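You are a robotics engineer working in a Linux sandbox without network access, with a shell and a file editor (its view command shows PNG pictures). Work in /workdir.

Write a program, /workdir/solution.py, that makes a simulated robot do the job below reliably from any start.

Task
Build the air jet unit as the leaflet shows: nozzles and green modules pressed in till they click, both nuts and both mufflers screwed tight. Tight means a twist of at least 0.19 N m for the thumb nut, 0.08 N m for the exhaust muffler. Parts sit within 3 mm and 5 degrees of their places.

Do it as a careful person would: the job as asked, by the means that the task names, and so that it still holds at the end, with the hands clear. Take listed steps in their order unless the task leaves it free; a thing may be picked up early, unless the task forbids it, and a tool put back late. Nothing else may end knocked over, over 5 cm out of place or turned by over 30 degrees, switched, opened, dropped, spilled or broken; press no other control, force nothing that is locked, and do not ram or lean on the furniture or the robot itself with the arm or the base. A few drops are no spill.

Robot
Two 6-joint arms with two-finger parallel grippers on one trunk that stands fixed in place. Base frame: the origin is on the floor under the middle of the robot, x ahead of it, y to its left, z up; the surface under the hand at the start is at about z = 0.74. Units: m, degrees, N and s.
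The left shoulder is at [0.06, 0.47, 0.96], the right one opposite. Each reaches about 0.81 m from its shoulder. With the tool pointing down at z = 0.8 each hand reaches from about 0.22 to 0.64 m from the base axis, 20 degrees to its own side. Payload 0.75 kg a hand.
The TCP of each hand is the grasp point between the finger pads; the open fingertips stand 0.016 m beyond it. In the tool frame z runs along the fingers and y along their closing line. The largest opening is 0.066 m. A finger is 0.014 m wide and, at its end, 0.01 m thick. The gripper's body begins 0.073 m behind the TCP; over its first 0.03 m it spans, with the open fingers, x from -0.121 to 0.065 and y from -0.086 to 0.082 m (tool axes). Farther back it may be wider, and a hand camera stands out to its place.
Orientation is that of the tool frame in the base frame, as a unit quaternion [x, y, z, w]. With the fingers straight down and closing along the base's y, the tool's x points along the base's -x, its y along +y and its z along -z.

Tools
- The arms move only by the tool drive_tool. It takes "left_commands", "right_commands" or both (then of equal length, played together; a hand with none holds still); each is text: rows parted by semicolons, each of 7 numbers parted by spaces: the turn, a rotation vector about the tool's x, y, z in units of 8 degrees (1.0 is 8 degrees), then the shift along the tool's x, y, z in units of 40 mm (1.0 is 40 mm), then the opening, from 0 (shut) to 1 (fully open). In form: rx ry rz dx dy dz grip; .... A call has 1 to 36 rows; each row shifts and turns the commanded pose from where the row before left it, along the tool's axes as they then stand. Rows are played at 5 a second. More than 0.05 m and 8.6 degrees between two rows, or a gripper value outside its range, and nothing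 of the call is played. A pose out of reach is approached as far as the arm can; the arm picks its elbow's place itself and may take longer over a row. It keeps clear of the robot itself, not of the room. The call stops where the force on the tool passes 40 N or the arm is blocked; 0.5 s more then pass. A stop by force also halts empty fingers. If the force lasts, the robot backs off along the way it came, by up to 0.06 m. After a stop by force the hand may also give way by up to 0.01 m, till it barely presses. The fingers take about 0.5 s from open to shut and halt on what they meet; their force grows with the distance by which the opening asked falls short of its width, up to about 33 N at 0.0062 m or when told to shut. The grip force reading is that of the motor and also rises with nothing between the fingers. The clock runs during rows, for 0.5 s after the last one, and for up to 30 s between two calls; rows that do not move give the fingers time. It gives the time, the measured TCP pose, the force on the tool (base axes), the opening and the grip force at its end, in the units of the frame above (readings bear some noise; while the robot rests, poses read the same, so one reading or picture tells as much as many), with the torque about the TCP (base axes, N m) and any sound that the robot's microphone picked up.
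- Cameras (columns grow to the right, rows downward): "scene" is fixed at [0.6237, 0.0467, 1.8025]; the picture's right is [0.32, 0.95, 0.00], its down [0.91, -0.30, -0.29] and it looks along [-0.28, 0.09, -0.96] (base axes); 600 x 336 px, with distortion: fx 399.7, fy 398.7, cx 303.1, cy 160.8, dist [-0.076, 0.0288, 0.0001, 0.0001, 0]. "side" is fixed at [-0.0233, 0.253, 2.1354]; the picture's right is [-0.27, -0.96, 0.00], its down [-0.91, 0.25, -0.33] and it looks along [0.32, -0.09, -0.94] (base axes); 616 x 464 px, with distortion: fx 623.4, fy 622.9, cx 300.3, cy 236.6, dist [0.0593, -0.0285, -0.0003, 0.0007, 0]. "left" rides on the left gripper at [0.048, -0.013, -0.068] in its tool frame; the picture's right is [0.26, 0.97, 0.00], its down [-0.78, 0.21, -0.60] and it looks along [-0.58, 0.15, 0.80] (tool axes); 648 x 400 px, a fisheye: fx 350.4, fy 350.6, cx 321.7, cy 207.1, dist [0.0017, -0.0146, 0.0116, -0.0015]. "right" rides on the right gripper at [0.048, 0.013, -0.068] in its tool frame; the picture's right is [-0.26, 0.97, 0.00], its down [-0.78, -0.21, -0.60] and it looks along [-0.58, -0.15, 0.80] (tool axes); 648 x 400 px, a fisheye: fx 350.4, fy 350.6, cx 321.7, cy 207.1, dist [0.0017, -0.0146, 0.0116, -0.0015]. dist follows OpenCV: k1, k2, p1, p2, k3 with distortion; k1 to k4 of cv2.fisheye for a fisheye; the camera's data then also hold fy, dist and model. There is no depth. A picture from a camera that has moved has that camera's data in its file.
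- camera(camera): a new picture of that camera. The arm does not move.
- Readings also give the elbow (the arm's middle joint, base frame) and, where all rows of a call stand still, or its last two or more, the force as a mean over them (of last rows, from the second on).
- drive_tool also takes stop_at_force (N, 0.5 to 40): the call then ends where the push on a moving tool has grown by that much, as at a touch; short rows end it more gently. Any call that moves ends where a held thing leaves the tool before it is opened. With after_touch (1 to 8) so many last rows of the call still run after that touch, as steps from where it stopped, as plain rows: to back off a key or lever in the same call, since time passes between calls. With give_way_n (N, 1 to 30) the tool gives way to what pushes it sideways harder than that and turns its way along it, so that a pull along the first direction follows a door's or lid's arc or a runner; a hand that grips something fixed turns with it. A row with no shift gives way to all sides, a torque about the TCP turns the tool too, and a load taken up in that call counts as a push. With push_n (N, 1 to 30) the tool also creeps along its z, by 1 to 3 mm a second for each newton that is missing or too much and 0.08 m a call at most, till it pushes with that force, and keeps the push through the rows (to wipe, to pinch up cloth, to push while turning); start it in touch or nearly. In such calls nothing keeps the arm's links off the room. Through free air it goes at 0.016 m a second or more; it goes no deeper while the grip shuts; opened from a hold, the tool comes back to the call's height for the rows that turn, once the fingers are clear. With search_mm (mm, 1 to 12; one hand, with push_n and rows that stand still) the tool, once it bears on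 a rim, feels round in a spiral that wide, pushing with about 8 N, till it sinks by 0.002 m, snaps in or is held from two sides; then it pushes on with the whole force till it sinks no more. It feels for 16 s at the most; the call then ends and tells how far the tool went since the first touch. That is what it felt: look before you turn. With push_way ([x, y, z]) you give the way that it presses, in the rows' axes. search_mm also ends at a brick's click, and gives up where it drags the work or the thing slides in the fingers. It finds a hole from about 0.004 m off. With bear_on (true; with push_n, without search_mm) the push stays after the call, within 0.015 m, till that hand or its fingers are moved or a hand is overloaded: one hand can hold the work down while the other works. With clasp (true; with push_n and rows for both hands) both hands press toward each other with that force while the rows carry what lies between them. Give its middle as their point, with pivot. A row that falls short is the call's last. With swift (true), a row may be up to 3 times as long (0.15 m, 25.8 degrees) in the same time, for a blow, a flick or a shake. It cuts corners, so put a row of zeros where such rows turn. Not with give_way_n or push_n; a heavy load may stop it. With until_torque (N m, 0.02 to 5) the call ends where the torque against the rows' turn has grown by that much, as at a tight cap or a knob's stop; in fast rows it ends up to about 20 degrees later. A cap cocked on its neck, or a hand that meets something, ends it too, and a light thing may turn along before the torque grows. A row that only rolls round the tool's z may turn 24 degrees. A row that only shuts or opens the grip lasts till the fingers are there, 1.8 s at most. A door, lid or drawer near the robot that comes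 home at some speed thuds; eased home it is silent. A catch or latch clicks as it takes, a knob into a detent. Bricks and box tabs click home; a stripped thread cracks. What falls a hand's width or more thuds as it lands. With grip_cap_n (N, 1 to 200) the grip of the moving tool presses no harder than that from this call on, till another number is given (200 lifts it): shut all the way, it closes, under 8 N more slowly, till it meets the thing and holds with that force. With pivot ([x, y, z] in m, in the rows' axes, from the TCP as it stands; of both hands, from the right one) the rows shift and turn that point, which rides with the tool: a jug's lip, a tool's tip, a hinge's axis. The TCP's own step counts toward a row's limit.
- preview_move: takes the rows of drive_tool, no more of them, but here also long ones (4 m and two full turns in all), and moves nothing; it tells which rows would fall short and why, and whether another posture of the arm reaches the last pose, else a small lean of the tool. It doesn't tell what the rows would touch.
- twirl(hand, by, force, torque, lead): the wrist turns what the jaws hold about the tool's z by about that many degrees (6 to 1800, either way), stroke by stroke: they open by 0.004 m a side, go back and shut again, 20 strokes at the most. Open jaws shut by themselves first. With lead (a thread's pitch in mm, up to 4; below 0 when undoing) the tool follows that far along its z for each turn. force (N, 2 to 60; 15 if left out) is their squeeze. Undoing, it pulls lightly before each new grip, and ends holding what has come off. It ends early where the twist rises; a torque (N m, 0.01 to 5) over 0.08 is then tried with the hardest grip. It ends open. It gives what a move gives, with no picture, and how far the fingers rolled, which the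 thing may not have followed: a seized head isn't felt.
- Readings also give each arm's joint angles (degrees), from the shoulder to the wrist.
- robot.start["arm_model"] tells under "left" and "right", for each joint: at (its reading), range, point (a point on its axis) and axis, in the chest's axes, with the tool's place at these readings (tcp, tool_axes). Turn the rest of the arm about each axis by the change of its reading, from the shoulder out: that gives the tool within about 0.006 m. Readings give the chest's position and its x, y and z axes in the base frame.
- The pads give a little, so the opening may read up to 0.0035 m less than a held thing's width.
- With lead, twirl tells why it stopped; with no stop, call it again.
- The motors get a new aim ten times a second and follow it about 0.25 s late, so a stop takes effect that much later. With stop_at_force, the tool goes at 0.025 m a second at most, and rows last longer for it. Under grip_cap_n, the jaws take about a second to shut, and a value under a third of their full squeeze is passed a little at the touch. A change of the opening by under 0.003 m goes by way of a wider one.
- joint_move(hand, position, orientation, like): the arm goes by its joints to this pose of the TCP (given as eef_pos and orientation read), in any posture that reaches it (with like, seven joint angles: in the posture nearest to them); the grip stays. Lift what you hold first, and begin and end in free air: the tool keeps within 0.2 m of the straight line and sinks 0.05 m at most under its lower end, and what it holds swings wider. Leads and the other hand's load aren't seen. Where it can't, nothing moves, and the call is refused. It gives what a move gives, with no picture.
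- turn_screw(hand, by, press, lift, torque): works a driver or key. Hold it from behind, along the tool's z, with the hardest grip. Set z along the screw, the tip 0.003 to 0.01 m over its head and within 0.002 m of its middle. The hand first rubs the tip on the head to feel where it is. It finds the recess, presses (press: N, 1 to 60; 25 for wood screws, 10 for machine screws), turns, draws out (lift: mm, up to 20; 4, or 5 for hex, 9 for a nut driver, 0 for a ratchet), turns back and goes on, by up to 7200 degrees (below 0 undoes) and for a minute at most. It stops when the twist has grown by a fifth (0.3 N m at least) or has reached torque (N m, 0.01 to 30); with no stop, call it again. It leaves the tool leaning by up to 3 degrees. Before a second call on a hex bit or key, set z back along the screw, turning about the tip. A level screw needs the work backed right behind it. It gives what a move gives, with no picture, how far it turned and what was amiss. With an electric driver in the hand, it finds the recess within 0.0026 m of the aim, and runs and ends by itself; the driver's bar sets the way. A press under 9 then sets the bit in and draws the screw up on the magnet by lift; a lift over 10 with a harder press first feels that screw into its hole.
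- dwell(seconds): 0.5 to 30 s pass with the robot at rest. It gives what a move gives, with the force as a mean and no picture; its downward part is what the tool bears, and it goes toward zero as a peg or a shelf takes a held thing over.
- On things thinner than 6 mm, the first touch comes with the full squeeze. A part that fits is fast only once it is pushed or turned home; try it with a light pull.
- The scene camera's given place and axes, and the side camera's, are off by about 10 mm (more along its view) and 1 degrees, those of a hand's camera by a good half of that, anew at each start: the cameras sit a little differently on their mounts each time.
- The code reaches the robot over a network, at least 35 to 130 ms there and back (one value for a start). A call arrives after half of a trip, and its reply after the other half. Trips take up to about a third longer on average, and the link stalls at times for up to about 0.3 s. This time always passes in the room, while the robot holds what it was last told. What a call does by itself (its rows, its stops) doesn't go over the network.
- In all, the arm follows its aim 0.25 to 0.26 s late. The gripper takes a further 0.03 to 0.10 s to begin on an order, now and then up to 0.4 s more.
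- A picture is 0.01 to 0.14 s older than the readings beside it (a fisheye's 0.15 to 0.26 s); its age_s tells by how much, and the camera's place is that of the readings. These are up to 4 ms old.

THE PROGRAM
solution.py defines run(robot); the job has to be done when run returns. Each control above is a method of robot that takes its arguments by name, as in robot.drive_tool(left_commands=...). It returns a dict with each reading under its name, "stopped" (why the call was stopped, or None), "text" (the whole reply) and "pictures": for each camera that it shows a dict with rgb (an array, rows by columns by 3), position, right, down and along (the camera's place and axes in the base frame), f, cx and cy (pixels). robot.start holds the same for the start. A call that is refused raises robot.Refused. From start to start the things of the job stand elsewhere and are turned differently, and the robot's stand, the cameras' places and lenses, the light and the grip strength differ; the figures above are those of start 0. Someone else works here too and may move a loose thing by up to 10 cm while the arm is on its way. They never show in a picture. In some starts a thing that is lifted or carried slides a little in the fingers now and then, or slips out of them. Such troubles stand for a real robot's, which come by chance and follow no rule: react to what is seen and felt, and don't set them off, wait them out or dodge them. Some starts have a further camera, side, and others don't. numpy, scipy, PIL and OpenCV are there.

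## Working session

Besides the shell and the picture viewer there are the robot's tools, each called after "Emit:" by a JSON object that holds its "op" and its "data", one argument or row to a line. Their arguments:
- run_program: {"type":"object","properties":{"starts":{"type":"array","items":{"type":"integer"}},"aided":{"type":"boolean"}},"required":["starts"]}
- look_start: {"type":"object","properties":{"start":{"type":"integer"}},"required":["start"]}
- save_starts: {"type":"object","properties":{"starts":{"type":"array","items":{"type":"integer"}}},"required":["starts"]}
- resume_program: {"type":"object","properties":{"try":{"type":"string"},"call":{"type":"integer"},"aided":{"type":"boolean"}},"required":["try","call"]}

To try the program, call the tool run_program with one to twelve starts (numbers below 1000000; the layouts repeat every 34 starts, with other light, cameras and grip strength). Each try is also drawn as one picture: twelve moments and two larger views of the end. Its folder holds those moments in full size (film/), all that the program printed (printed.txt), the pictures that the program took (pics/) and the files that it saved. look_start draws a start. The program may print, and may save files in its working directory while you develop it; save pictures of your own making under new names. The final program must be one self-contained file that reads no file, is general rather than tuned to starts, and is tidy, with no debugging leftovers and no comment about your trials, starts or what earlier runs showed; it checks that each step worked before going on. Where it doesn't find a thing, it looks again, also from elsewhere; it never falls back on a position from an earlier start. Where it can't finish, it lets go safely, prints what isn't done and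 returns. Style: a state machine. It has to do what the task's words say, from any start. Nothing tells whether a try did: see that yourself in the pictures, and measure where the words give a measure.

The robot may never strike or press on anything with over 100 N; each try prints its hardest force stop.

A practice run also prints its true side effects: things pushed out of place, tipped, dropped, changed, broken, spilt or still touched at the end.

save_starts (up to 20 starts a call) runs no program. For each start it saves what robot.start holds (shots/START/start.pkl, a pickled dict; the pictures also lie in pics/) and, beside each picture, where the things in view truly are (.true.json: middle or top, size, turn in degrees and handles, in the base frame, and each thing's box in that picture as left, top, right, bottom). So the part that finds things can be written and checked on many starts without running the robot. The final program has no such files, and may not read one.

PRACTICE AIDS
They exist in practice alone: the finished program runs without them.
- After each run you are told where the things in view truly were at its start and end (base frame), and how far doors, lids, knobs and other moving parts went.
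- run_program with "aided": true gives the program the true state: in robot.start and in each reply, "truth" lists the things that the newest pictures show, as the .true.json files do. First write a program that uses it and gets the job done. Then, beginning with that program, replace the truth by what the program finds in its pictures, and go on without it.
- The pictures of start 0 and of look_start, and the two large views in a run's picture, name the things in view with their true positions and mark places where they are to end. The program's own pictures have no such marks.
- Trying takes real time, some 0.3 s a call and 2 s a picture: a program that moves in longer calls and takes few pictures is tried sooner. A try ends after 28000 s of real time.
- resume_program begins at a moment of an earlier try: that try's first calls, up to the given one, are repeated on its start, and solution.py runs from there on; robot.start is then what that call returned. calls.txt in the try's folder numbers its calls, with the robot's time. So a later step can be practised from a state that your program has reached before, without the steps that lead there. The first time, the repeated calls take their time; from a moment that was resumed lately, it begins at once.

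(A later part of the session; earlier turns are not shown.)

```bash
cd /workdir; cat src/b_vision.py; cat src/i_find.py
```

```text
from a_geom import *


# --------------------------------------------------------------- pictures

PAINTS = {name: np.array(rgb) for name, rgb in dict(
    grey=(0.60, 0.60, 0.60), dark=(0.20, 0.20, 0.20), white=(0.68, 0.68, 0.68),
    brass=(0.55, 0.42, 0.15), orange=(0.58, 0.28, 0.14), red=(0.66, 0.24, 0.22),
    green=(0.20, 0.50, 0.28), blue=(0.20, 0.34, 0.60), finger=(0.18, 0.18, 0.18)).items()}


def contrast(inside, outside):
    """Colour weights under which the step from one paint to the other measures 1."""
    step = PAINTS[inside] - PAINTS.get(outside, PAINTS[inside])
    hue = step - step.mean()
    if norm(step) < 0.2:
        return np.zeros(3)
    weights = hue + step.mean() * (0.1 if norm(hue) > 0.1 else 1.0)
    return weights / (weights @ step)


CONTRAST = np.array([[contrast(a, b) for b in [*PAINTS, None]] for a in PAINTS])
BRIGHTNESS = np.array([rgb.mean() for rgb in PAINTS.values()])
PAINT_INDEX = {name: k for k, name in enumerate([*PAINTS, None])}


class Picture:
    """One picture, balanced so that the table is a neutral grey, with its lens."""

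    def __init__(self, shot):
        rgb = shot["rgb"].astype(np.float32)
        few = rgb[::4, ::4].reshape(-1, 3)
        level = few.mean(1)
        plain = (np.ptp(few, axis=1) < 0.3 * level) & (level > 0.55 * np.percentile(level, 90)) & (level < 240)
        grey = np.median(few[plain] if plain.sum() > 50 else few, axis=0)
        self.rgb = rgb * (0.6 / np.maximum(grey, 20)).astype(np.float32)
        self.size = np.array(rgb.shape[1::-1])
        self.marks = []  # DEV
        self.focal = np.array([shot["f"], shot.get("fy", shot["f"])])
        self.centre = np.array([shot["cx"], shot["cy"]])
        self.fisheye = shot.get("model") == "fisheye"
        dist = np.r_[np.ravel(shot.get("dist", [])), np.zeros(5)]
        self.bend = dist[:4] if self.fisheye else np.r_[dist[:2], dist[4], 0]
        self.given = pose(shot["position"], np.c_[shot["right"], shot["down"], shot["along"]])
        self.given[:3, :3] = Rotation.from_matrix(self.given[:3, :3]).as_matrix()

    def stretch(self, r):
        s = np.minimum(r * r, 2.0)
        return 1 + s * (self.bend[0] + s * (self.bend[1] + s * (self.bend[2] + s * self.bend[3])))

    def project(self, points):
        """Pixels of points given in the camera's frame."""
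        off = np.hypot(points[..., 0], points[..., 1]) + 1e-12
        r = np.arctan2(off, points[..., 2]) if self.fisheye else off / np.maximum(points[..., 2], 1e-3)
        return points[..., :2] * (r * self.stretch(r) / off)[..., None] * self.focal + self.centre

    def rays(self, pixels):
        """Unit rays, in the camera's frame, through pixels."""
        q = (np.asarray(pixels, float) - self.centre) / self.focal
        seen = np.linalg.norm(q, axis=-1) + 1e-12
        r = seen
        for _ in range(4):
            r = seen / self.stretch(r)
        angle = r if self.fisheye else np.arctan(r)
        return np.concatenate([q * (np.sin(angle) / seen)[..., None], np.cos(angle)[..., None]], -1)

    def inside(self, pixels, margin=3):
        return ((pixels >= margin) & (pixels <= self.size - 1 - margin)).all(-1)

    def sample(self, pixels):
        """Colours at an array of pixels with two leading dimensions."""
        return cv2.remap(self.rgb, pixels.astype(np.float32), None, cv2.INTER_LINEAR, borderMode=cv2.BORDER_REPLICATE)

    def slopes(self, blur):
        """Colour gradients at that blur, scaled so that a clean step of 1 measures about 1."""
        soft = cv2.GaussianBlur(self.rgb, (0, 0), blur)
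        gain = 2.5 * math.hypot(blur, 1.2) / 8
        return np.dstack([cv2.Sobel(soft, -1, 1, 0), cv2.Sobel(soft, -1, 0, 1)]) * gain


Body = namedtuple("Body", "solids at")
Fit = namedtuple("Fit", "step spread score count")


def first_hits(bodies, eye, rays):
    """For each ray the depth and the paint of what it meets first, the table by default."""
    depth = np.full(len(rays), np.inf)
    paint = np.full(len(rays), PAINT_INDEX["grey"])
    for solids, at in bodies:
        local_eye, local_rays = apply(inv(at), eye), rays @ at[:3, :3]
        for solid in solids:
            d = solid.hit(local_eye, local_rays)
            nearer = d < depth
            depth[nearer], paint[nearer] = d[nearer], PAINT_INDEX[solid.paint]
    return depth, paint


class Outline:
    """The colour edges that some bodies should show in a picture, once moved by a step about a pivot."""

    def __init__(self, picture, camera, bodies, others, pivot, step, gap=3.0):
        self.picture, self.pivot = picture, inv(camera) @ pivot
        move = pivot @ nudge(step) @ inv(pivot)
        bodies = [Body(solids, move @ at) for solids, at in bodies]
        eye = camera[:3, 3]
        found = [(np.zeros((0, 3)),) * 3 + (np.zeros(0, int),)]
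        for solids, at in bodies:
            local_eye = apply(inv(at), eye)
            for solid in solids:
                if solid.traced:
                    p, way, out = solid.outline(local_eye)
                    found.append((apply(at, p), way @ at[:3, :3].T, out @ at[:3, :3].T,
                                  np.full(len(p), PAINT_INDEX[solid.paint])))
        points, ways, outs, paints = (np.concatenate(part) for part in zip(*found))
        pixels, ahead, outside = (picture.project(apply(inv(camera), points + d * 1e-4)) for d in (0, ways, outs))
        normals = unit(ahead - pixels)[:, ::-1] * [1, -1]
        normals *= np.sign(((outside - pixels) * normals).sum(1))[:, None]
        keep = np.flatnonzero(picture.inside(pixels, 4))
        cell = (np.floor(pixels[keep] / gap) @ [1, 1000] * 10 + paints[keep]) * 2 + (normals[keep] @ [0.6, 0.8] > 0)
        keep = keep[np.unique(cell, return_index=True)[1]]
        points, pixels, normals, paints = points[keep], pixels[keep], normals[keep], paints[keep]
        probes = np.vstack([pixels - normals * 1.2, pixels + normals * 0.5, pixels + normals * 2.5])
        depth, paint = first_hits([*bodies, *others], eye, picture.rays(probes) @ camera[:3, :3].T)
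        depth, paint = depth.reshape(3, -1), paint.reshape(3, -1)
        far = np.linalg.norm(points - eye, axis=1)
        weights = CONTRAST[paints, paint[1]]
        keep = ((paint[0] == paints) & (paint[1] == paint[2]) & (depth.min(0) > far - 12 * MM)
                & (depth[1] > far - 1.5 * MM) & weights.any(1))
        self.points = apply(inv(move @ pivot), points[keep])
        self.normals, self.weights = normals[keep], weights[keep]
        self.brightness = (BRIGHTNESS[paints[keep]] + BRIGHTNESS[paint[1, keep]]) / 2

    def pixels(self, step):
        return self.picture.project(apply(self.pivot @ nudge(step), self.points))

    def linear(self, step):
        """The pixels after a step, and their derivatives by that step."""
        at = [self.pixels(step + d) for d in np.vstack([np.zeros(6), np.eye(6) * 1e-5])]
        return at[0], np.stack([(a - at[0]) * 1e5 for a in at[1:]], -1)

    def scan(self, step, spread):
        """The best step on a grid of those shifts along x and y and turns about z that the spread allows."""
        some = slice(None, None, max(1, len(self.points) // 160))
        probe = (self.normals[some, :, None] * self.weights[some, None, :]).reshape(-1, 6).astype(np.float32)
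        slope = np.abs(self.linear(step)[1][some])
        sigma = np.sqrt(np.diag(spread))
        reach, turn = 2.5 * sigma[:2].max(), 2.5 * sigma[5]
        per_metre = np.median(slope[:, :, :2].max((1, 2)))
        per_radian = np.percentile(slope[:, :, 5].max(1), 80)
        if max(reach * per_metre, turn * per_radian) < 6:
            return step
        blur = max(1.5, reach * per_metre / 16)
        slopes = self.picture.slopes(blur)
        shifts = np.linspace(-reach, reach, 2 * math.ceil(reach * per_metre / blur / 1.3) + 1)
        turns = np.linspace(-turn, turn, 2 * min(10, int(turn * per_radian / blur / 2 + 0.5)) + 1)
        grid = np.stack(np.meshgrid(shifts, shifts, [0.0]), -1).reshape(-1, 3)
        best = (-np.inf, step)
        for yaw in turns - turns.mean():
            turned = step + [0, 0, 0, 0, 0, yaw]
            pixels = self.picture.project(apply(self.pivot, apply(nudge(turned), self.points[some]) + grid[:, None]))
            u, v = np.moveaxis(np.clip(np.rint(pixels), 0, self.picture.size - 1).astype(int), -1, 0)
            strength = -np.einsum("hnk,nk->hn", slopes[v, u], probe) * self.picture.inside(pixels)
            score = np.clip(strength, -0.2, 0.6).mean(1)
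            score -= 0.004 * (((grid / sigma[:3]) ** 2).sum(1) + (yaw / sigma[5]) ** 2)
            k = score.argmax()
            if score[k] > best[0]:
                best = (score[k], turned + np.r_[grid[k], 0, 0, 0])
        return best[1]

    def edges(self, step, reach):
        """Along each normal: how far off the likeliest edge lies, how strong it is, and how a step moves it."""
        pixels, slope = self.linear(step)
        run = np.arange(-reach - 2.0, reach + 2.01, 0.5)
        line = pixels[:, None] + self.normals[:, None] * run[:, None]
        side = (self.normals[:, ::-1] * [1, -1])[:, None]
        colours = sum(self.picture.sample(line + side * k) for k in (-1, 0, 1)) / 3
        shadow = np.clip(colours.mean((1, 2)) / self.brightness, 0.35, 1.0)
        level = np.einsum("nsk,nk->ns", colours, self.weights / shadow[:, None])
        drop = (level[:, :-6] + level[:, 1:-5] - level[:, 5:-1] - level[:, 6:]) * 0.7
        run = run[3:-3]
        mid = drop[:, 1:-1]
        peaks = np.where((mid >= drop[:, :-2]) & (mid > drop[:, 2:]), mid, 0)
        k = (np.minimum(peaks, 1.0) * np.exp(-0.5 * (run[1:-1] / reach) ** 2)).argmax(1)
        rows = np.arange(len(k))
        before, peak, after = drop[rows, k], drop[rows, k + 1], drop[rows, k + 2]
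        fine = np.clip(0.5 * (after - before) / np.maximum(2 * peak - before - after, 1e-6), -1, 1)
        strength = peaks[rows, k] * self.picture.inside(pixels)
        return run[k + 1] + 0.5 * fine, strength, np.einsum("nk,nkj->nj", self.normals, slope)


def weakest_share(ways, found):
    """The share of the edges that were found, among those that face the worst way: a bar's sides alone don't place it."""
    some, every = (rows.T @ rows + 2 * np.eye(3) for rows in (ways[found], ways))
    return np.linalg.eigvals(np.linalg.solve(every, some)).real.min()


def match(picture, camera, bodies, others, pivot, spread, start=np.zeros(6), search=True):
    """The step about the pivot that lays the bodies best on the picture; spread is its covariance beforehand."""
    step, prior = np.array(start, float), np.linalg.inv(spread)
    traced_at = None
    for reach in (0, 8, 5, 3, 2.5) if search else (5, 3, 2.5):
        if traced_at is None or np.abs(outline.pixels(step) - outline.pixels(traced_at)).max() > 6:
            outline, traced_at = Outline(picture, camera, bodies, others, pivot, step), step
        if len(outline.points) < 8:
            return Fit(step, spread, 0.0, 0)
        if not reach:
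            step = outline.scan(step, spread)
            continue
        offset, strength, slope = outline.edges(step, reach)
        trust = np.clip((strength - 0.12) / 0.4, 0, 1)
        change = np.zeros(6)
        for scale in (1.0, 0.6, 0.4, 0.3, 0.3):
            weight = trust / (1 + ((offset - slope @ change) / (scale * reach)) ** 2) ** 2 / 2
            known = slope.T @ (slope * weight[:, None]) + prior
            change = np.linalg.solve(known, slope.T @ (weight * offset) - prior @ step)
        step = step + change
    good = (np.abs(offset - slope @ change) < 1.3) & (strength > 0.2)
    picture.marks.append((outline.pixels(step), good))  # DEV
    share = min(good.mean(), 2 * weakest_share(unit(slope[:, :3]), good))
    return Fit(step, np.linalg.inv(known), float(share), int(good.sum()))


def spread_of(shift, turn):
    """A step's covariance from its likely shifts (mm) and turns (degrees), one or three of each."""
    return np.diag(np.r_[np.broadcast_to(shift, 3) * MM, np.broadcast_to(turn, 3) * DEG] ** 2)
from h_sight import *


# ------------------------------------------------------- finding things afresh

CELL = 2 * MM
BENCH_LOW, BENCH_HIGH = np.array([0.10, -0.50]), np.array([0.90, 0.85])
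BENCH_SHAPE = tuple(np.rint((BENCH_HIGH - BENCH_LOW) / CELL).astype(int))
HUES = dict(red=(0, 11), orange=(21, 10), brass=(39, 11), green=(138, 25), blue=(-139, 25))


def bench_points(z):
    """The middles of the bench map's cells at that height."""
    cells = np.moveaxis(np.indices(BENCH_SHAPE), 0, -1)
    return np.dstack([BENCH_LOW + cells * CELL, np.full(BENCH_SHAPE, z)])


def cell_of(points):
    """Flat indices into a bench map."""
    i, j = (np.clip(((points[..., k] - BENCH_LOW[k]) / CELL + 0.5).astype(np.int32), 0, BENCH_SHAPE[k] - 1) for k in (0, 1))
    return i * BENCH_SHAPE[1] + j


def disc(radius):
    size = 2 * round(radius / CELL) + 1
    return cv2.getStructuringElement(cv2.MORPH_ELLIPSE, (size, size))


def ramp(value, low, high):
    return np.clip((value - low) / (high - low), 0, 1)


class TopView:
    """A picture laid flat on a level plane, with how much each cell looks like each paint."""

    def __init__(self, picture, camera, z, shades=()):
        points = bench_points(z)
        local = apply(inv(camera), points)
        pixels = picture.project(local)
        self.seen = picture.inside(pixels, 1) & (camera[2, 3] - z > 0.5 * np.linalg.norm(local, axis=-1)) & (local[..., 2] > 0)
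        if shades:
            self.seen[self.seen] = np.isinf(first_hits(shades, camera[:3, 3], unit(points[self.seen] - camera[:3, 3]))[0])
        self.rgb = picture.sample(pixels)
        red, green, blue = np.moveaxis(self.rgb, -1, 0)
        a, b = red - (green + blue) / 2, (green - blue) * 0.866
        self.level = self.rgb.max(-1)
        self.hue, self.colourful = np.arctan2(b, a) / DEG, ramp(np.hypot(a, b) / (self.level + 0.05), 0.17, 0.32)

    def looks(self, paint):
        if paint in HUES:
            hue, width = HUES[paint]
            return self.colourful * np.exp(-(wrap(self.hue - hue, 360) / width) ** 4)
        around = cv2.medianBlur(np.clip(self.level * 200, 1, 255).astype(np.uint8), 45) / 200
        ratio = self.level / around
        return (ramp(ratio, 0.85, 0.6) if paint == "dark" else ramp(ratio, 1.02, 1.15)) * (1 - self.colourful)


def probes_of(bodies):
    """For each paint that shows from above: points just inside its patches, and points around them."""
    corners = np.vstack([apply(at, solid.corners) for solids, at in bodies for solid in solids])
    low, high = corners.min(0) - 0.014, corners.max(0) + 0.014
    grid = np.stack(np.meshgrid(*(np.arange(low[k], high[k], MM) for k in (0, 1)), [0.0]), -1)[:, :, 0]
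    eye = UP * 50
    depth, paints = first_hits(bodies, eye, unit(grid.reshape(-1, 3) - eye))
    probes, heights = {}, []
    for paint in [*HUES, "dark", "white"]:
        patch = (paints == PAINT_INDEX[paint]).reshape(grid.shape[:2]).astype(np.uint8)
        inside, outside = (cv2.distanceTransform(mask, cv2.DIST_L2, 3) for mask in (patch, 1 - patch))
        inner, outer = (inside > min(2.5, inside.max() / 2)) & (inside < 7), (outside > 7) & (outside < 11)
        if inner.sum() > 30 and inside.max() > 2:
            chance = np.random.default_rng(0)
            probes[paint] = (math.sqrt(inner.sum()), chance.permutation(grid[inner])[:48], chance.permutation(grid[outer])[:48])
            heights.append(eye[2] - depth[inner.ravel()])
    return probes, float(np.concatenate(heights).mean())


def sightings(picture, camera, shades, thing, least=0.45):
    """The poses on the table in which a picture may show a thing, the likeliest first."""
    (probes, z), turns = probes_of(thing.bodies(flat(z=TABLE))), thing.kind.turns
    view = TopView(picture, camera, z - 3 * MM, shades)
    seen = view.seen.ravel()
    looks = {paint: (view.looks(paint) * view.seen).ravel() for paint in probes}
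    key = max(probes, key=lambda paint: probes[paint][0] * (1 if paint in HUES else 0.7))
    seeds = np.zeros(BENCH_SHAPE, bool)
    seeds[::2, ::2] = looks[key].reshape(BENCH_SHAPE)[::2, ::2] > 0.6
    seeds = bench_points(0)[seeds]
    inner = probes[key][1]
    anchor = inner[np.linalg.norm(inner - inner.mean(0), axis=1).argmin()]
    size = np.linalg.norm(inner - anchor, axis=1).max()
    found = []
    for yaw in np.arange(0, max(turns, 1), 5 if size > 0.05 else 15) * DEG:
        turn = flat(yaw=yaw)
        at = seeds - apply(turn, anchor)
        at = at[looks[key][cell_of(at[:, None] + apply(turn, inner[:10]))].mean(1) > 0.35]
        score, shown = 0, 0
        for paint, (weight, *rings) in probes.items():
            cells = [cell_of(at[:, None] + apply(turn, ring)) for ring in rings]
            inside, outside = (looks[paint][c].sum(1) / np.maximum(seen[c].sum(1), 8) for c in cells)
            share = seen[cells[0]].mean(1) * weight / sum(p[0] for p in probes.values())
            score, shown = score + share * (inside - outside), shown + share
        score = score / np.sqrt(np.maximum(shown, 0.1))
        found += [(score[k], *at[k, :2], yaw) for k in np.flatnonzero(score > least)]
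    best = []
    for score, x, y, yaw in sorted(found, reverse=True):
        if all(math.hypot(x - u, y - v) > max(size, 0.02) or abs(wrap(yaw - w, max(turns, 1) * DEG)) > 100 * DEG
               for u, v, w in best):
            best.append((x, y, yaw))
            if len(best) < 4: log("   sighted", thing.kind.name, score, x, y, yaw / DEG)  # DEV
    return [flat(x, y, TABLE, yaw) for x, y, yaw in best]


def convex_patch(points):
    """The corners, for OpenCV's fill with shift=4, of the patch that these points span on a bench map."""
    return cv2.convexHull(((points[:, :2] - BENCH_LOW)[:, ::-1] / CELL * 16).astype(np.int32))


def bare_table(view, known):
    """A map of the table: where the things have stood, and on from there as far as it looks plain and alike."""
    soft = cv2.GaussianBlur(view.rgb, (0, 0), 1.2) + 0.02
    rough = cv2.morphologyEx(np.log(soft.mean(-1)), cv2.MORPH_GRADIENT, disc(0.004))
    plain = view.seen & (rough < 0.07) & (view.colourful < 0.3) & (view.level > 0.33)
    ahead = (np.abs(bench_points(0)[..., :2] - [0.45, 0.1]) < [0.12, 0.35]).all(-1)
    tint = np.log(soft[..., 0] / soft[..., 2])
    plain &= np.abs(tint - np.median(tint[plain & ahead])) < 0.08
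    sure = np.zeros(BENCH_SHAPE, np.uint8)
    if len(known):
        cv2.fillConvexPoly(sure, convex_patch(known), 1, shift=4)
    regions = cv2.connectedComponents(cv2.morphologyEx(plain.astype(np.uint8), cv2.MORPH_OPEN, disc(0.012)), connectivity=4)[1]
    wide = np.flatnonzero(np.bincount(regions[ahead])[1:] * CELL ** 2 > 0.005) + 1
    return cv2.morphologyEx(np.isin(regions, wide).astype(np.uint8) | sure, cv2.MORPH_CLOSE, disc(0.04))


def airspace_over(table):
    """How far inside the free air each cell lies: over the bare table, or between it and the robot."""
    free = np.maximum.accumulate(table[::-1], axis=0)[::-1] & (bench_points(0)[..., 0] < 0.36) | table
    return (cv2.distanceTransform(free, cv2.DIST_L2, 5) - cv2.distanceTransform(1 - free, cv2.DIST_L2, 5)) * CELL
```

```bash
cd /workdir; cat src/l_job.py
```

```text
from k_bench import *


# ------------------------------------------------------------------ the job

Task = namedtuple("Task", "action kind seat part", defaults=[None])
MOST_SETBACKS, MOST_STEPS, MOST_CLEARINGS = 10, 150, 4
SQUEEZE = {NUT.name: 200, MUFFLER.name: 24}


def leaflet():
    """The leaflet's steps. The nuts go down loosely, then tight by turns, so that the bar stays level."""
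    tasks = []
    for kind in (NOZZLE, VALVE, BAR, NUT, MODULE, MUFFLER):
        seats = [seat for other, seat in UNIT_SEATS if other is kind]
        tasks += [Task("fit", kind, seat) for seat in seats]
        if kind is NUT:
            tasks += [Task("run down", kind, seat) for seat in seats[:1]]
            tasks += [Task("tighten", kind, seat) for seat in seats[::-1] + seats[1:]]
        elif kind is MUFFLER:
            tasks += [Task("tighten", kind, seat) for seat in seats[::-1]]
    return tasks


def clearing(part):
    """The task of setting a part aside, at a place from which it is easily fitted."""
    return Task("clear", part.kind, [seat for kind, seat in UNIT_SEATS if kind is part.kind][-1], part)


def holes_of(off):
    """Where, in mm, the holes of a bar lie that is so far off its seat."""
    return apply(off, [(x * MM, 0, 0) for x in STUDS]) / MM


class Job:
    """The state machine: each state does one step, checks it, and returns the next state."""

    def __init__(self, robot):
        self.robot, self.bench, self.tasks = robot, Bench(robot), leaflet()
        self.unit = Thing(self.bench.belief, MANIFOLD, [])
        self.tray = Thing(self.bench.belief, TRAY, [Part(kind, at) for kind, at in TRAY_SEATS])
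        self.ready, self.why, self.setbacks, self.steps = False, "it makes no headway", 0, 0
        self.arm, self.cleared, self.origin = self.bench.arms[0], [], flat(0.45, 0.1, TABLE)
        self.thing = self.part = self.grasp = self.twin = self.place = self.hauling = None
        self.lost, self.fell, self.planned = None, None, np.eye(4)

    def run(self):
        state = self.survey
        while state:
            self.steps += 1
            if self.setbacks > MOST_SETBACKS or self.steps > MOST_STEPS:
                state = self.give_up
            log("STATE", state.__name__, "call", self.robot.n, "t", self.robot.t, *([self.task.action, self.task.kind.name] if self.tasks else []))  # DEV
            try:
                state = state()
            except Exception as why:
                if not isinstance(why, Setback): import traceback; say(traceback.format_exc()[-700:])  # DEV
                say("SETBACK call", self.robot.n, state.__name__, why)  # DEV
                self.why, self.setbacks = str(why), self.setbacks + 1
                if isinstance(why, Hindered):
                    self.arm.failed_at.append(self.planned)
                state = None if state == self.give_up else self.recover

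    @property
    def task(self):
        return self.tasks[0]

    def task_done(self):
        self.tasks.pop(0)
        self.setbacks = self.steps = 0
        for arm in self.bench.arms:
            arm.failed_at.clear()
        return self.choose

    def route(self, task, toppled=False, but=None, later=False):
        """The ways into a task's seat: as things stand, or later, when the kinds before it are fitted."""
        kind, at = task.kind, self.unit.at()
        before = itertools.takewhile(lambda pair: later and pair[0] is not kind, UNIT_SEATS)
        room = self.bench.room(but, [Body(other.solids, at @ seat) for other, seat in before])
        ledges = [at @ ledge for ledge in UNIT_LEDGES] if kind.name not in (VALVE.name, BAR.name) else []
        return Route(self.bench.arms, room, kind, at @ task.seat, self.bench.stands() + ledges, toppled)

    def spare_parts(self, kind):
        return [(thing, part) for thing in self.bench.things for part in thing.parts if part.kind is kind and not part.seated]

    def seated_part(self, seat):
        return next(part for part in self.unit.parts if part.seated and norm((part.at - seat)[:2, 3]) < 4 * MM
                    and part.kind is self.task.kind)

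    def height(self):
        """How far, in mm, the held part is above the place that it is brought to."""
        return (self.arm.load_at() - self.unit.at() @ self.place)[2, 3] / MM

    def holding_at(self, height, aside=STILL):
        """The tool's pose that holds the part so many mm above the place that it is brought to, or a step aside."""
        return raised(self.unit.at() @ self.place @ nudge(aside), height) @ inv(self.arm.load.at)

    def look_at_unit(self):
        """Sees the manifold and what the hand holds in one picture."""
        picture = self.bench.look(self.arm, self.unit)
        if picture is None:
            self.lost = self.unit
            raise Setback("the manifold is not where it was")
        if self.arm.load:
            observe_load(self.arm, picture, self.bench.bodies())
        return picture

    # -- getting to know the bench

    def survey(self):
        self.bench.things.clear()
        self.bench.look_down()
        for thing in (self.unit, self.tray):
            if not self.bench.find(thing):
                raise Setback("the %s was not found" % thing.kind.name)
        return self.calibrate

    def calibrate(self):
        if not self.bench.calibrate():
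            raise Setback("the pictures of the manifold and the tray disagree")
        self.bench.register_overview()
        self.ready = True
        return self.take_stock

    def take_stock(self):
        for task in self.tasks:
            if task.action == "fit" and not any(task.kind is kind for kind, _ in TRAY_SEATS):
                self.bench.find(Thing(self.bench.belief, task.kind))
        dump(self)  # DEV
        return self.look_ahead

    def look_ahead(self):
        """Has those parts fetched first that would be hard to get at once the unit has grown."""
        for thing in self.bench.things:
            if thing.single:
                task = clearing(thing.parts[0])
                later, now = (self.route(task, but=task.part, later=later).pick(thing.at())[0] for later in (True, False))
                log("   ahead", thing.kind.name, thing.at()[:2, 3] / MM, later, now)  # DEV
                if later > now + 3:
                    self.tasks.insert(0, task)
        return self.choose

    def search(self):
        """Looks for a thing that has been moved, or for one more part of the kind that is due."""
        thing, last = (self.lost, self.lost.at()) if self.lost else (Thing(self.bench.belief, self.task.kind), None)
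        self.lost = None
        if self.bench.find(thing, last):
            return self.carry if self.arm.load else self.retrieve if self.fell is not None else self.choose
        if not thing.single:
            raise Setback("the %s was not found" % thing.kind.name)
        self.fell = self.origin if last is None else last
        return self.retrieve

    def retrieve(self):
        """Looks for a part that has fallen or toppled."""
        last, self.fell = self.fell, None
        if not self.bench.find_fallen(self.task.kind, last, self.origin):
            self.setbacks += 2
            raise Setback("the %s was not found" % self.task.kind.name)
        return self.choose

    def mislaid(self, why):
        """Gives up the place of the chosen part, so that it is searched for."""
        self.fell = self.origin = self.thing.at() @ self.part.at
        self.bench.forget(self.thing, self.part)
        return Hindered(why % self.part.kind.name)

    # -- taking a part

    def choose(self):
        if not self.tasks:
            return self.inspect
        if self.task.action in ("run down", "tighten"):
            return self.screw
        spares = self.spare_parts(self.task.kind)
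        if self.task.action == "clear":
            spares = [pair for pair in spares if pair[1] is self.task.part]
        if not spares:
            return self.task_done() if self.task.action == "clear" else self.search
        plans, shoulder = [], self.bench.arms[0].shoulder
        for thing, part in sorted(spares, key=lambda pair: (pair[0] is not self.unit, upright(pair[1].at),
                                                            norm((pair[0].at() @ pair[1].at)[:3, 3] - shoulder))):
            route = self.route(self.task, not upright(part.at), but=part)
            plans.append((*route.pick(thing.at() @ part.at), thing, part, route))
            if plans[-1][0] < (8 if thing is self.unit or not upright(part.at) else 4):
                break
        price, self.arm, self.grasp, self.twin, self.thing, self.part, route = min(plans, key=lambda plan: plan[0])
        log("   pick", price, self.arm.name, "tilt", tilt_of(self.grasp.at) / DEG, "across", self.grasp.across, self.gripping()[:3, 3] / MM)  # DEV
        if price > 3 and self.thing.single and self.setbacks < 6:
            ways = rakes if self.task.kind is BAR else tugs
            hauls = [haul for arm in self.bench.arms for haul in ways(arm, route, self.thing.at() @ self.part.at)]
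            self.hauling = min(hauls, key=lambda haul: haul.price, default=None)
            if self.hauling and self.hauling.price < price:
                return self.haul
        return self.approach if price < np.inf else self.make_room

    def make_room(self):
        """Has the nearest neighbour of a part that no hand can take set aside first."""
        if self.task.action == "clear":
            self.tasks.pop(0)
            return self.choose
        frame, solid = inv(self.thing.at() @ self.part.at), max(self.part.kind.solids, key=lambda solid: solid.radius)
        others = [(solid.distance(apply(frame @ thing.at() @ part.at, middle_of(part.kind))[None])[0], part)
                  for thing in self.bench.things for part in thing.parts
                  if not part.seated and part is not self.part and part not in self.cleared]
        distance, part = min(others, key=lambda pair: pair[0], default=(np.inf, None))
        if distance > (0.11 if self.thing.single else 0.055) or len(self.cleared) >= MOST_CLEARINGS:
            self.setbacks += 2
            raise Setback("no hand can take a " + self.task.kind.name)
        self.cleared.append(part)
        self.tasks.insert(0, clearing(part))
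        return self.choose

    def haul(self):
        """Drags a far part nearer over the table: the bar with shut fingers from behind, any other part in a pinch."""
        _, arm, opening, start, end, leaves = self.hauling
        log("   haul", self.hauling.price, arm.name, opening, "tilt", tilt_of(start) / DEG, start[:3, 3] / MM, end[:3, 3] / MM)  # DEV
        self.arm, self.planned, lay = arm, start, self.thing.at()
        arm.set_opening(opening)
        self.bench.travel(arm, raised(start if opening else end, 40))
        if self.bench.look(arm, self.thing) is None or norm((self.thing.at() - lay)[:2, 3]) > 8 * MM:
            raise self.mislaid("the %s is not where it was")
        start, end = (shifted(T, (self.thing.at() - lay)[:3, 3]) for T in (start, end))
        arm.move(raised(start, 40), raised(start, 40), raised(start, 8), stride=0.012, stop_at_force=18)
        arm.settle(start, (0, 0, TIP_Z * MM), within=(1.5, 1.5, 5), tries=4)
        arm.shut_on(0, grip_cap_n=15)
        arm.go(raised(end, 2 if opening else 0), stride=0.005, stop_at_force=15, free=False)
        arm.set_opening(opening)
        arm.drive([STILL] * 2, grip_cap_n=200)
        aside = STILL[:3] if opening else unit((start - end)[:3, 3]) * 0.01
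        arm.move(raised(shifted(arm.tool(), aside), 10), raised(arm.tool(), 40), stride=0.012)
        self.bench.forget(self.thing, self.part)
        self.fell, self.origin, self.setbacks = leaves, leaves, self.setbacks + 1
        return self.retrieve

    def gripping(self):
        return self.thing.at() @ self.part.at @ self.twin @ self.grasp.at

    def approach(self):
        arm, self.planned = self.arm, self.gripping()
        arm.set_opening(self.grasp.across + PICK_PLAY)
        self.bench.travel(arm, raised(self.planned, 35))
        picture, standing = self.bench.look(arm, self.thing), upright(self.part.at)
        if picture is None:
            if self.thing.single and not standing:
                raise self.mislaid("the %s is not where it was")
            self.lost = self.thing
            raise Setback("the %s is not where it was" % self.thing.kind.name)
        if not self.thing.single:
            spread = spread_of((0.7, 0.7, 0.2), (0.5, 0.5, 2)) if standing else spread_of((2, 2, 0.3), (0.5, 0.5, 4))
            seen = observe_part(arm, picture, self.part.kind, [self.thing.at() @ self.part.at], self.bench.bodies(but=self.part), spread)
            if seen is not None:
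                self.part.at = inv(self.thing.at()) @ seen
            elif not standing:
                raise self.mislaid("the %s is not where it was")
        moved = step_of(inv(self.planned) @ self.gripping())
        return self.choose if norm(moved[:3]) > 6 * MM or norm(moved[3:]) > 6 * DEG else self.grip

    def grip(self):
        arm, part, target = self.arm, self.part, self.gripping()
        if norm(arm.miss(target)[:2]) > 2.5 * MM:
            arm.move(raised(target, 30))
        arm.move(raised(target, 1), stride=0.012, stop_at_force=18)
        arm.settle(target, within=(1.2, 1.3, 1.5))
        self.bench.overview_fresh = False
        if not arm.shut_on(self.grasp.across):
            raise self.mislaid("the fingers did not get the %s")
        self.origin = self.thing.at() @ part.at
        at = inv(arm.tool()) @ self.origin @ self.twin
        at = shifted(at, [0, apply(inv(self.grasp.at) - at, middle_of(part.kind))[1], 0])
        arm.load = Load(part.kind, at, at)
        self.bench.forget(self.thing, part)
        arm.snapped, self.place = False, self.task.seat
        if self.in_mouth():
            self.place = min((self.place @ twin for twin in twins_of(part.kind)), key=lambda at: abs(yaw_of(inv(self.unit.at() @ at) @ arm.load_at())))
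            return self.sink_bar if part.kind is BAR else self.sink
        return self.lift

    def lift(self):
        arm, start = self.arm, self.arm.tool()
        arm.move(raised(start, 4), raised(start, 8), raised(start, 12), raised(start, 16), raised(start, 45), rest=2)
        observe_load(arm, arm.shoot(), self.bench.bodies())
        return self.carry

    def carry(self):
        arm, grasp = self.arm, self.grasp
        slid = step_of(grasp.at @ arm.load.at)
        if norm(slid[:3]) > 3 * MM or norm(slid[3:]) > 5 * DEG:
            log("   slid", slid / np.repeat([MM, DEG], 3))  # DEV
            grasp = self.grasp = grasp._replace(at=inv(arm.load.at))
        aside = self.task.action == "clear"
        price, place, final = self.route(self.task, tilt_of(grasp.at) > 49 * DEG, later=aside).drop(arm, grasp, aside)
        log("   drop", price, place[:3, 3] / MM, final)  # DEV
        if price == np.inf:
            raise Setback("there is no place for the " + arm.load.kind.name)
< truncated lines 296-313 >
...OP_PLAY + 2)
        arm.move(raised(arm.tool(), 40), stride=0.012, rest=2)

    def set_down(self):
        arm, kind = self.arm, self.task.kind
        self.bench.travel(arm, self.holding_at(20))
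        if upright(self.place) and self.place[2, 3] > 0.01:
            self.look_at_unit()
        else:
            observe_load(arm, arm.shoot(), self.bench.bodies())
        arm.move(self.holding_at(5), stride=0.005, stop_at_force=18)
        arm.settle(self.holding_at(4), arm.load.at[:3, 3], within=(2, 1.5, 3), tries=4)
        self.lower(-2)
        place, held = self.unit.at() @ self.place, arm.load_at()
        if self.height() > 3.5:
            self.bench.avoided.append(Body([rod(0, 0, 0, 30, 50, None)], flat(*place[:2, 3], TABLE)))
            raise Setback("something is in the way of the " + kind.name)
        self.let_go()
        self.thing = self.bench.adopt(kind, flat(*held[:2, 3], place[2, 3], yaw_of(held @ inv(place))) @ pose(turn=place[:3, :3]))
        self.part = self.thing.parts[-1]
        if self.thing.single and self.bench.look(arm, self.thing) is None:
            raise self.mislaid("the %s did not stay where it was put")
        return self.choose

    def align(self):
        arm, rim = self.arm, self.task.kind.rim
        self.bench.travel(arm, self.holding_at(rim + 12))
        self.look_at_unit()
        arm.move(self.holding_at(rim + 3), stride=0.005)
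        within = (0.6 if self.task.kind.fastening in ("pins", "studs") else 0.9, 1.8, 0.2 if self.task.kind is BAR else 1.0)
        for _ in range(3):
            arm.settle(self.holding_at(rim + 2.5), arm.load.at[:3, 3], within)
            arm.drive([STILL])
            self.look_at_unit()
            miss = arm.miss(self.holding_at(rim + 2.5), arm.load.at[:3, 3])
            log("   aligned", miss / np.repeat([MM, DEG], 3))  # DEV
            if norm(miss[:2]) < (within[0] + 0.4) * MM and abs(miss[5]) < 1.5 * within[2] * DEG:
                break
        arm.snapped = False
        return self.sink_bar if self.task.kind is BAR else self.sink

    def press(self, force, search=None):
        """Pushes the held part straight down, feeling for the mouth within so many mm."""
        way = [float(v) for v in -self.arm.tool()[2, :3]]
        self.arm.drive([STILL] * (3 if search else 10), push_n=force, push_way=way, **({"search_mm": search} if search else {}))
        log("   pressed", force, self.height())  # DEV

    def off_place(self):
        """The held part's pose, counted from the place that it is brought to."""
        return inv(self.unit.at() @ self.place) @ self.arm.load_at()

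    def in_mouth(self):
        """Whether the held part has entered its seat."""
        off = inv(self.unit.at() @ self.task.seat) @ self.arm.load_at()
        if self.task.kind is BAR:
            return abs(off[0, 3]) < 8 * MM and (np.abs(holes_of(off)[:, 1:]) < (4, 17.5)).all()
        return upright(off) and norm(off[:2, 3]) < 4 * MM and off[2, 3] / MM < self.task.kind.entry + 3

    def glance(self):
        """Corrects the places of the manifold and of the held part, if a picture shows them."""
        picture = self.bench.look(self.arm, self.unit)
        if picture:
            observe_load(self.arm, picture, self.bench.bodies())
        log("   sunk", step_of(self.off_place()) / np.repeat([MM, DEG], 3))  # DEV

    def check_entry(self):
        self.glance()
        if not self.in_mouth():
            raise Setback("the %s did not go into its seat" % self.task.kind.name)

    def sink(self):
        kind = self.task.kind
        self.lower(kind.entry - 2)
        if kind.fastening == "click":
            return self.click
        for search in (3, 4):
            if self.height() > kind.entry + 0.4 * min(kind.rim - kind.entry, 6):
                self.press(7, search)
                self.lower(kind.entry - 2)
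        self.check_entry()
        return self.start_thread if kind.fastening == "thread" else self.release

    def rub(self, *offsets, depth=3):
        """Slides the held bar, under a light push, through these offsets (mm) along and across its place."""
        start, frame = self.holding_at(self.height() - depth), (self.unit.at() @ self.place)[:3, :2]
        self.arm.go(*(shifted(start, frame @ offset * MM) for offset in offsets), stride=0.0008, free=False)
        log("   rubbed", self.height(), self.arm.force)  # DEV

    def sink_bar(self):
        """Gets the bar onto both studs. Where it comes to lie on them, it is lifted and aimed against its miss."""
        arm, aside = self.arm, np.zeros(6)
        for attempt in range(6):
            self.lower(12.5)
            self.glance()
            if self.in_mouth():
                return self.bed_bar
            miss = step_of(self.off_place()) * [1, 1, 0, 0, 0, 1]
            aside = aside / 2 - 0.25 * miss
            arm.relax()
            arm.go(self.holding_at(BAR.rim + 3.5, miss), stride=0.0025, free=False)
            if abs(miss[1]) > 8 * MM or lean_of(arm.tool() @ inv(self.grasp.at)) > 7 * DEG:
                break
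            arm.settle(self.holding_at(BAR.rim + 2.5, aside), arm.load.at[:3, 3], (0.6, 1.8, 0.2))
            if attempt in (1, 3):
                self.rub((0, 0), (-3, 0), (3, 0), (0, 0), depth=5)
        raise Setback("the bar did not go onto its studs")

    def bed_bar(self):
        """Gets the bar past the shoulders of the posts, by rubbing it to and fro across them."""
        for attempt in range(6):
            self.lower(-2)
            self.glance()
            if holes_of(self.off_place())[:, 2].max() < 4:
                break
            self.arm.relax()
            ways = [3.5 * np.array([math.sin(angle), math.cos(angle)]) for angle in np.array([0, 90]) * DEG + attempt * 0.6]
            self.rub(ways[0], -ways[0], ways[1], -ways[1], (0, 0))
        return self.release

    def click(self):
        for force, search in ((20, 3), (28, 3), (30, None)):
            if not self.arm.snapped:
                self.press(force, search)
            if self.arm.snapped:
                break
            self.check_entry()
        return self.release

    def start_thread(self):
        """Gives the part a first turn before it is let go."""
        arm, at = self.arm, self.unit.at() @ self.place
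        last = max((last for first, last in arcs(arm, self.bench.room(), at, self.grasp) if first == 0), default=0)
        if last:
            self.turn(min(last, 320), until_torque=0.1)
        return self.release

    def release(self):
        self.let_go()
        return self.review

    def review(self):
        """Looks whether the part is in its seat; if it only stands there, it is the next to be taken."""
        kind, seat = self.task.kind, self.task.seat
        expected = raised(seat, kind.entry if kind.fastening == "thread" else 0)
        seen = self.see_seated(kind, expected)
        for roll in (50, -50):
            if seen is None:
                self.bench.view(self.arm, (self.unit.at() @ seat)[:3, 3], 0.125, roll)
                seen = self.see_seated(kind, expected)
        snapped = kind.fastening == "click" and self.arm.snapped
        self.fell = self.unit.at() @ seat if seen is None and not snapped else None
        if self.fell is not None:
            raise Setback("the %s is not in its seat" % kind.name)
        part = Part(kind, seen)
        self.unit.parts.append(part)
        if not snapped and not self.in_place(seen, expected, 1.5 if kind.fastening == "click" else 3, 2 if kind is BAR else 5):
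            raise Setback("the %s is not down in its seat" % kind.name)
        part.at, part.seated = expected, True
        return self.task_done()

    def see_seated(self, kind, expected, but=None):
        """The pose on the manifold in which a new picture shows a part, or None."""
        picture = self.look_at_unit()
        guesses = [raised(expected, lift) for lift in (0, 5, 10)]
        if kind is BAR:
            guesses += [raised(expected, 4.5) @ pose(turn=about(1, pitch * DEG)) for pitch in (-2.5, 2.5)]
        seen = observe_part(self.arm, picture, kind, [self.unit.at() @ at for at in guesses],
                            self.bench.bodies(but=but), spread_of((1, 1, 2), (2, 2, 1.5)))
        return None if seen is None else inv(self.unit.at()) @ seen

    @staticmethod
    def in_place(at, seat, above=3, lean=5):
        off = inv(seat) @ at
        return norm(off[:2, 3]) < 3 * MM and off[2, 3] < above * MM and lean_of(off) < lean * DEG

    # -- screwing

    def turn(self, by, **options):
        """Turns the hand clockwise about the seat's axis, by so many degrees; False if it is stopped."""
        arm, tool = self.arm, self.arm.tool()
        if tilt_of(self.grasp.at) < 4 * DEG:
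            count = math.ceil(abs(by) / 24)
            options = options if by > 0 else {}
            return arm.drive([np.r_[0, 0, 0, 0, 0, by / count * DEG]] * count, **options)
        axis, count = pose((self.unit.at() @ self.task.seat)[:3, 3]), math.ceil(abs(by) / 6)
        return arm.go(*(axis @ spot(0, 0, 0, -by * (k + 1) / count) @ inv(axis) @ tool for k in range(count)), free=False)

    def stroke(self, length):
        """One clockwise stroke, slow once the twist rises: how far it went and the most twist that it met."""
        arm, kind, upright = self.arm, self.task.kind, tilt_of(self.grasp.at) < 4 * DEG
        done, most, creep = 0, 0.0, 0
        while done < length - 3 and most < kind.twist + 0.17:
            before = yaw_of(arm.tool() @ inv(self.grasp.at))
            by = min(length - done, 4 if creep else 10 if done == 0 else 360 if upright else 25)
            free = self.turn(by, **({"until_torque": kind.twist / 2} if by > 10 else {}))
            done += by if free else max(1, (before - yaw_of(arm.tool() @ inv(self.grasp.at)) + 0.2) % (2 * math.pi) / DEG - 11)
            most = max(most, arm.twist)
            creep = 8 if not free or arm.twist > 0.15 else max(creep - 1, 0)
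            log("     turn", by, done, free, "twist", arm.twist, arm.force)  # DEV
        return done, most

    def screw(self):
        kind, seat, part = self.task.kind, self.task.seat, self.seated_part(self.task.seat)
        arm, self.grasp, first, last = plan_strokes(self.bench.arms, self.bench.room(but=part), kind, self.unit.at() @ seat)
        log("   strokes", arm.name, tilt_of(self.grasp.at) / DEG, first, last)  # DEV
        self.arm, opening = arm, self.grasp.across + 10

        def start():
            return self.unit.at() @ part.at @ spot(0, 0, 0, -first) @ self.grasp.at

        self.planned = start()
        arm.set_opening(opening)
        self.bench.travel(arm, raised(start(), 30))
        self.look_at_unit()
        arm.move(raised(start(), 1), stride=0.012, stop_at_force=18)
        self.look_at_unit()
        turns, firm = 0.0, 0
        while True:
            arm.settle(start(), apply(inv(self.grasp.at), (0, 0, (kind.tips + 6) * MM)), within=(1.0, 1.5, 8), tries=4)
            if not arm.shut_on(self.grasp.across, grip_cap_n=SQUEEZE[kind.name]):
                raise Hindered("the fingers did not get the " + kind.name)
            done, most = self.stroke(last - first)
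            arm.set_opening(opening)
            arm.drive([STILL] * 2, grip_cap_n=200)
            turns, firm = turns + done / 360, firm + (most > kind.twist + 0.11)
            height = max((part.at - seat)[2, 3] / MM - done / 360, 0)
            part.at = raised(seat, height)
            log("   stroke", done, most, "turns", turns, "height", height)  # DEV
            if most >= kind.twist + 0.17 or firm > 1 or (self.task.action == "run down" and height < 1.6):
                break
            if turns > kind.entry + 6:
                raise Setback("the %s does not get tight" % kind.name)
            self.turn(-done)
        arm.move(raised(arm.tool(), 25), stride=0.012, rest=2)
        seen = self.see_seated(kind, part.at, but=part)
        if self.task.action == "tighten":
            if seen is None or not self.in_place(seen, seat):
                raise Setback("the %s is not down in its seat" % kind.name)
            part.at = seat
        return self.task_done()

    # -- troubles and the end

    def recover(self):
        """Frees the hand upward, and takes the job up again where it stands."""
        arm, seating = self.arm, False
        if arm.load and arm.width < 4 * MM:
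            self.fell, arm.load = arm.load_at(), None
            seating = norm((self.fell - self.unit.at() @ self.task.seat)[:3, 3]) < 0.04
        elif arm.load and self.in_mouth():
            return self.release
        if not arm.load and arm.grip < 0.1:
            arm.set_opening(max(arm.width / MM, self.grasp.across if self.grasp else 0) + 10)
            arm.drive([STILL] * 2, grip_cap_n=200)
        arm.move(shifted(arm.tool(), UP * max(TRANSIT - arm.tool()[2, 3], 0)), stride=0.012, rest=2)
        if not self.ready:
            return self.survey
        if self.lost or arm.load:
            return self.search if self.lost else self.carry
        return self.review if seating else self.choose if self.fell is None else self.retrieve

    def inspect(self):
        """A last look at every seat."""
        self.arm = arm = self.bench.arms[0]
        arm.set_opening(66)
        unseen = list(self.unit.parts)
        for x, roll in ((-75, 0), (0, 0), (75, 0), (75, 90), (-75, 90), (-75, -90), (75, -90)):
            picture = self.bench.view(arm, apply(self.unit.at(), (x * MM, 0, 0)), 0.15, roll)
            if not observe(arm, picture, self.unit):
                continue
            for part in list(unseen):
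                at = self.unit.at() @ part.at
                seen = observe_part(arm, picture, part.kind, [at], self.bench.bodies(but=part), spread_of(1, 1.5))
                if seen is not None and self.in_place(seen, at):
                    unseen.remove(part)
            if not unseen:
                break
        for part in unseen:
            print("Not seen in its seat at the end: a", part.kind.name)
        return self.finish

    def finish(self):
        for arm in self.bench.arms:
            self.bench.park(arm)
        return None

    def give_up(self):
        """Says what is left, puts down what the hand holds, and clears the bench."""
        print("Stopped, since %s. Not done: %s." % (self.why, ", ".join("%s %s" % (t.action, t.kind.name) for t in self.tasks)))
        arm = self.arm
        if arm.load:
            arm.go(shifted(arm.tool(), UP * (TABLE - arm.load_at()[2, 3])), stride=0.005, stop_at_force=10)
            arm.open_to(self.grasp.across + 10)
        return self.finish() if arm.go(shifted(arm.tool(), UP * 0.06), stride=0.012) else None


def run(robot):
    robot = Spy(robot)  # DEV
    robot.Refused = robot.r.Refused  # DEV
    job = Job(robot)  # DEV
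    job.run()  # DEV
    return say("END calls", robot.n, "t", robot.t, "pics", COUNT[0], "left", len(job.tasks))  # DEV
    Job(robot).run()
```

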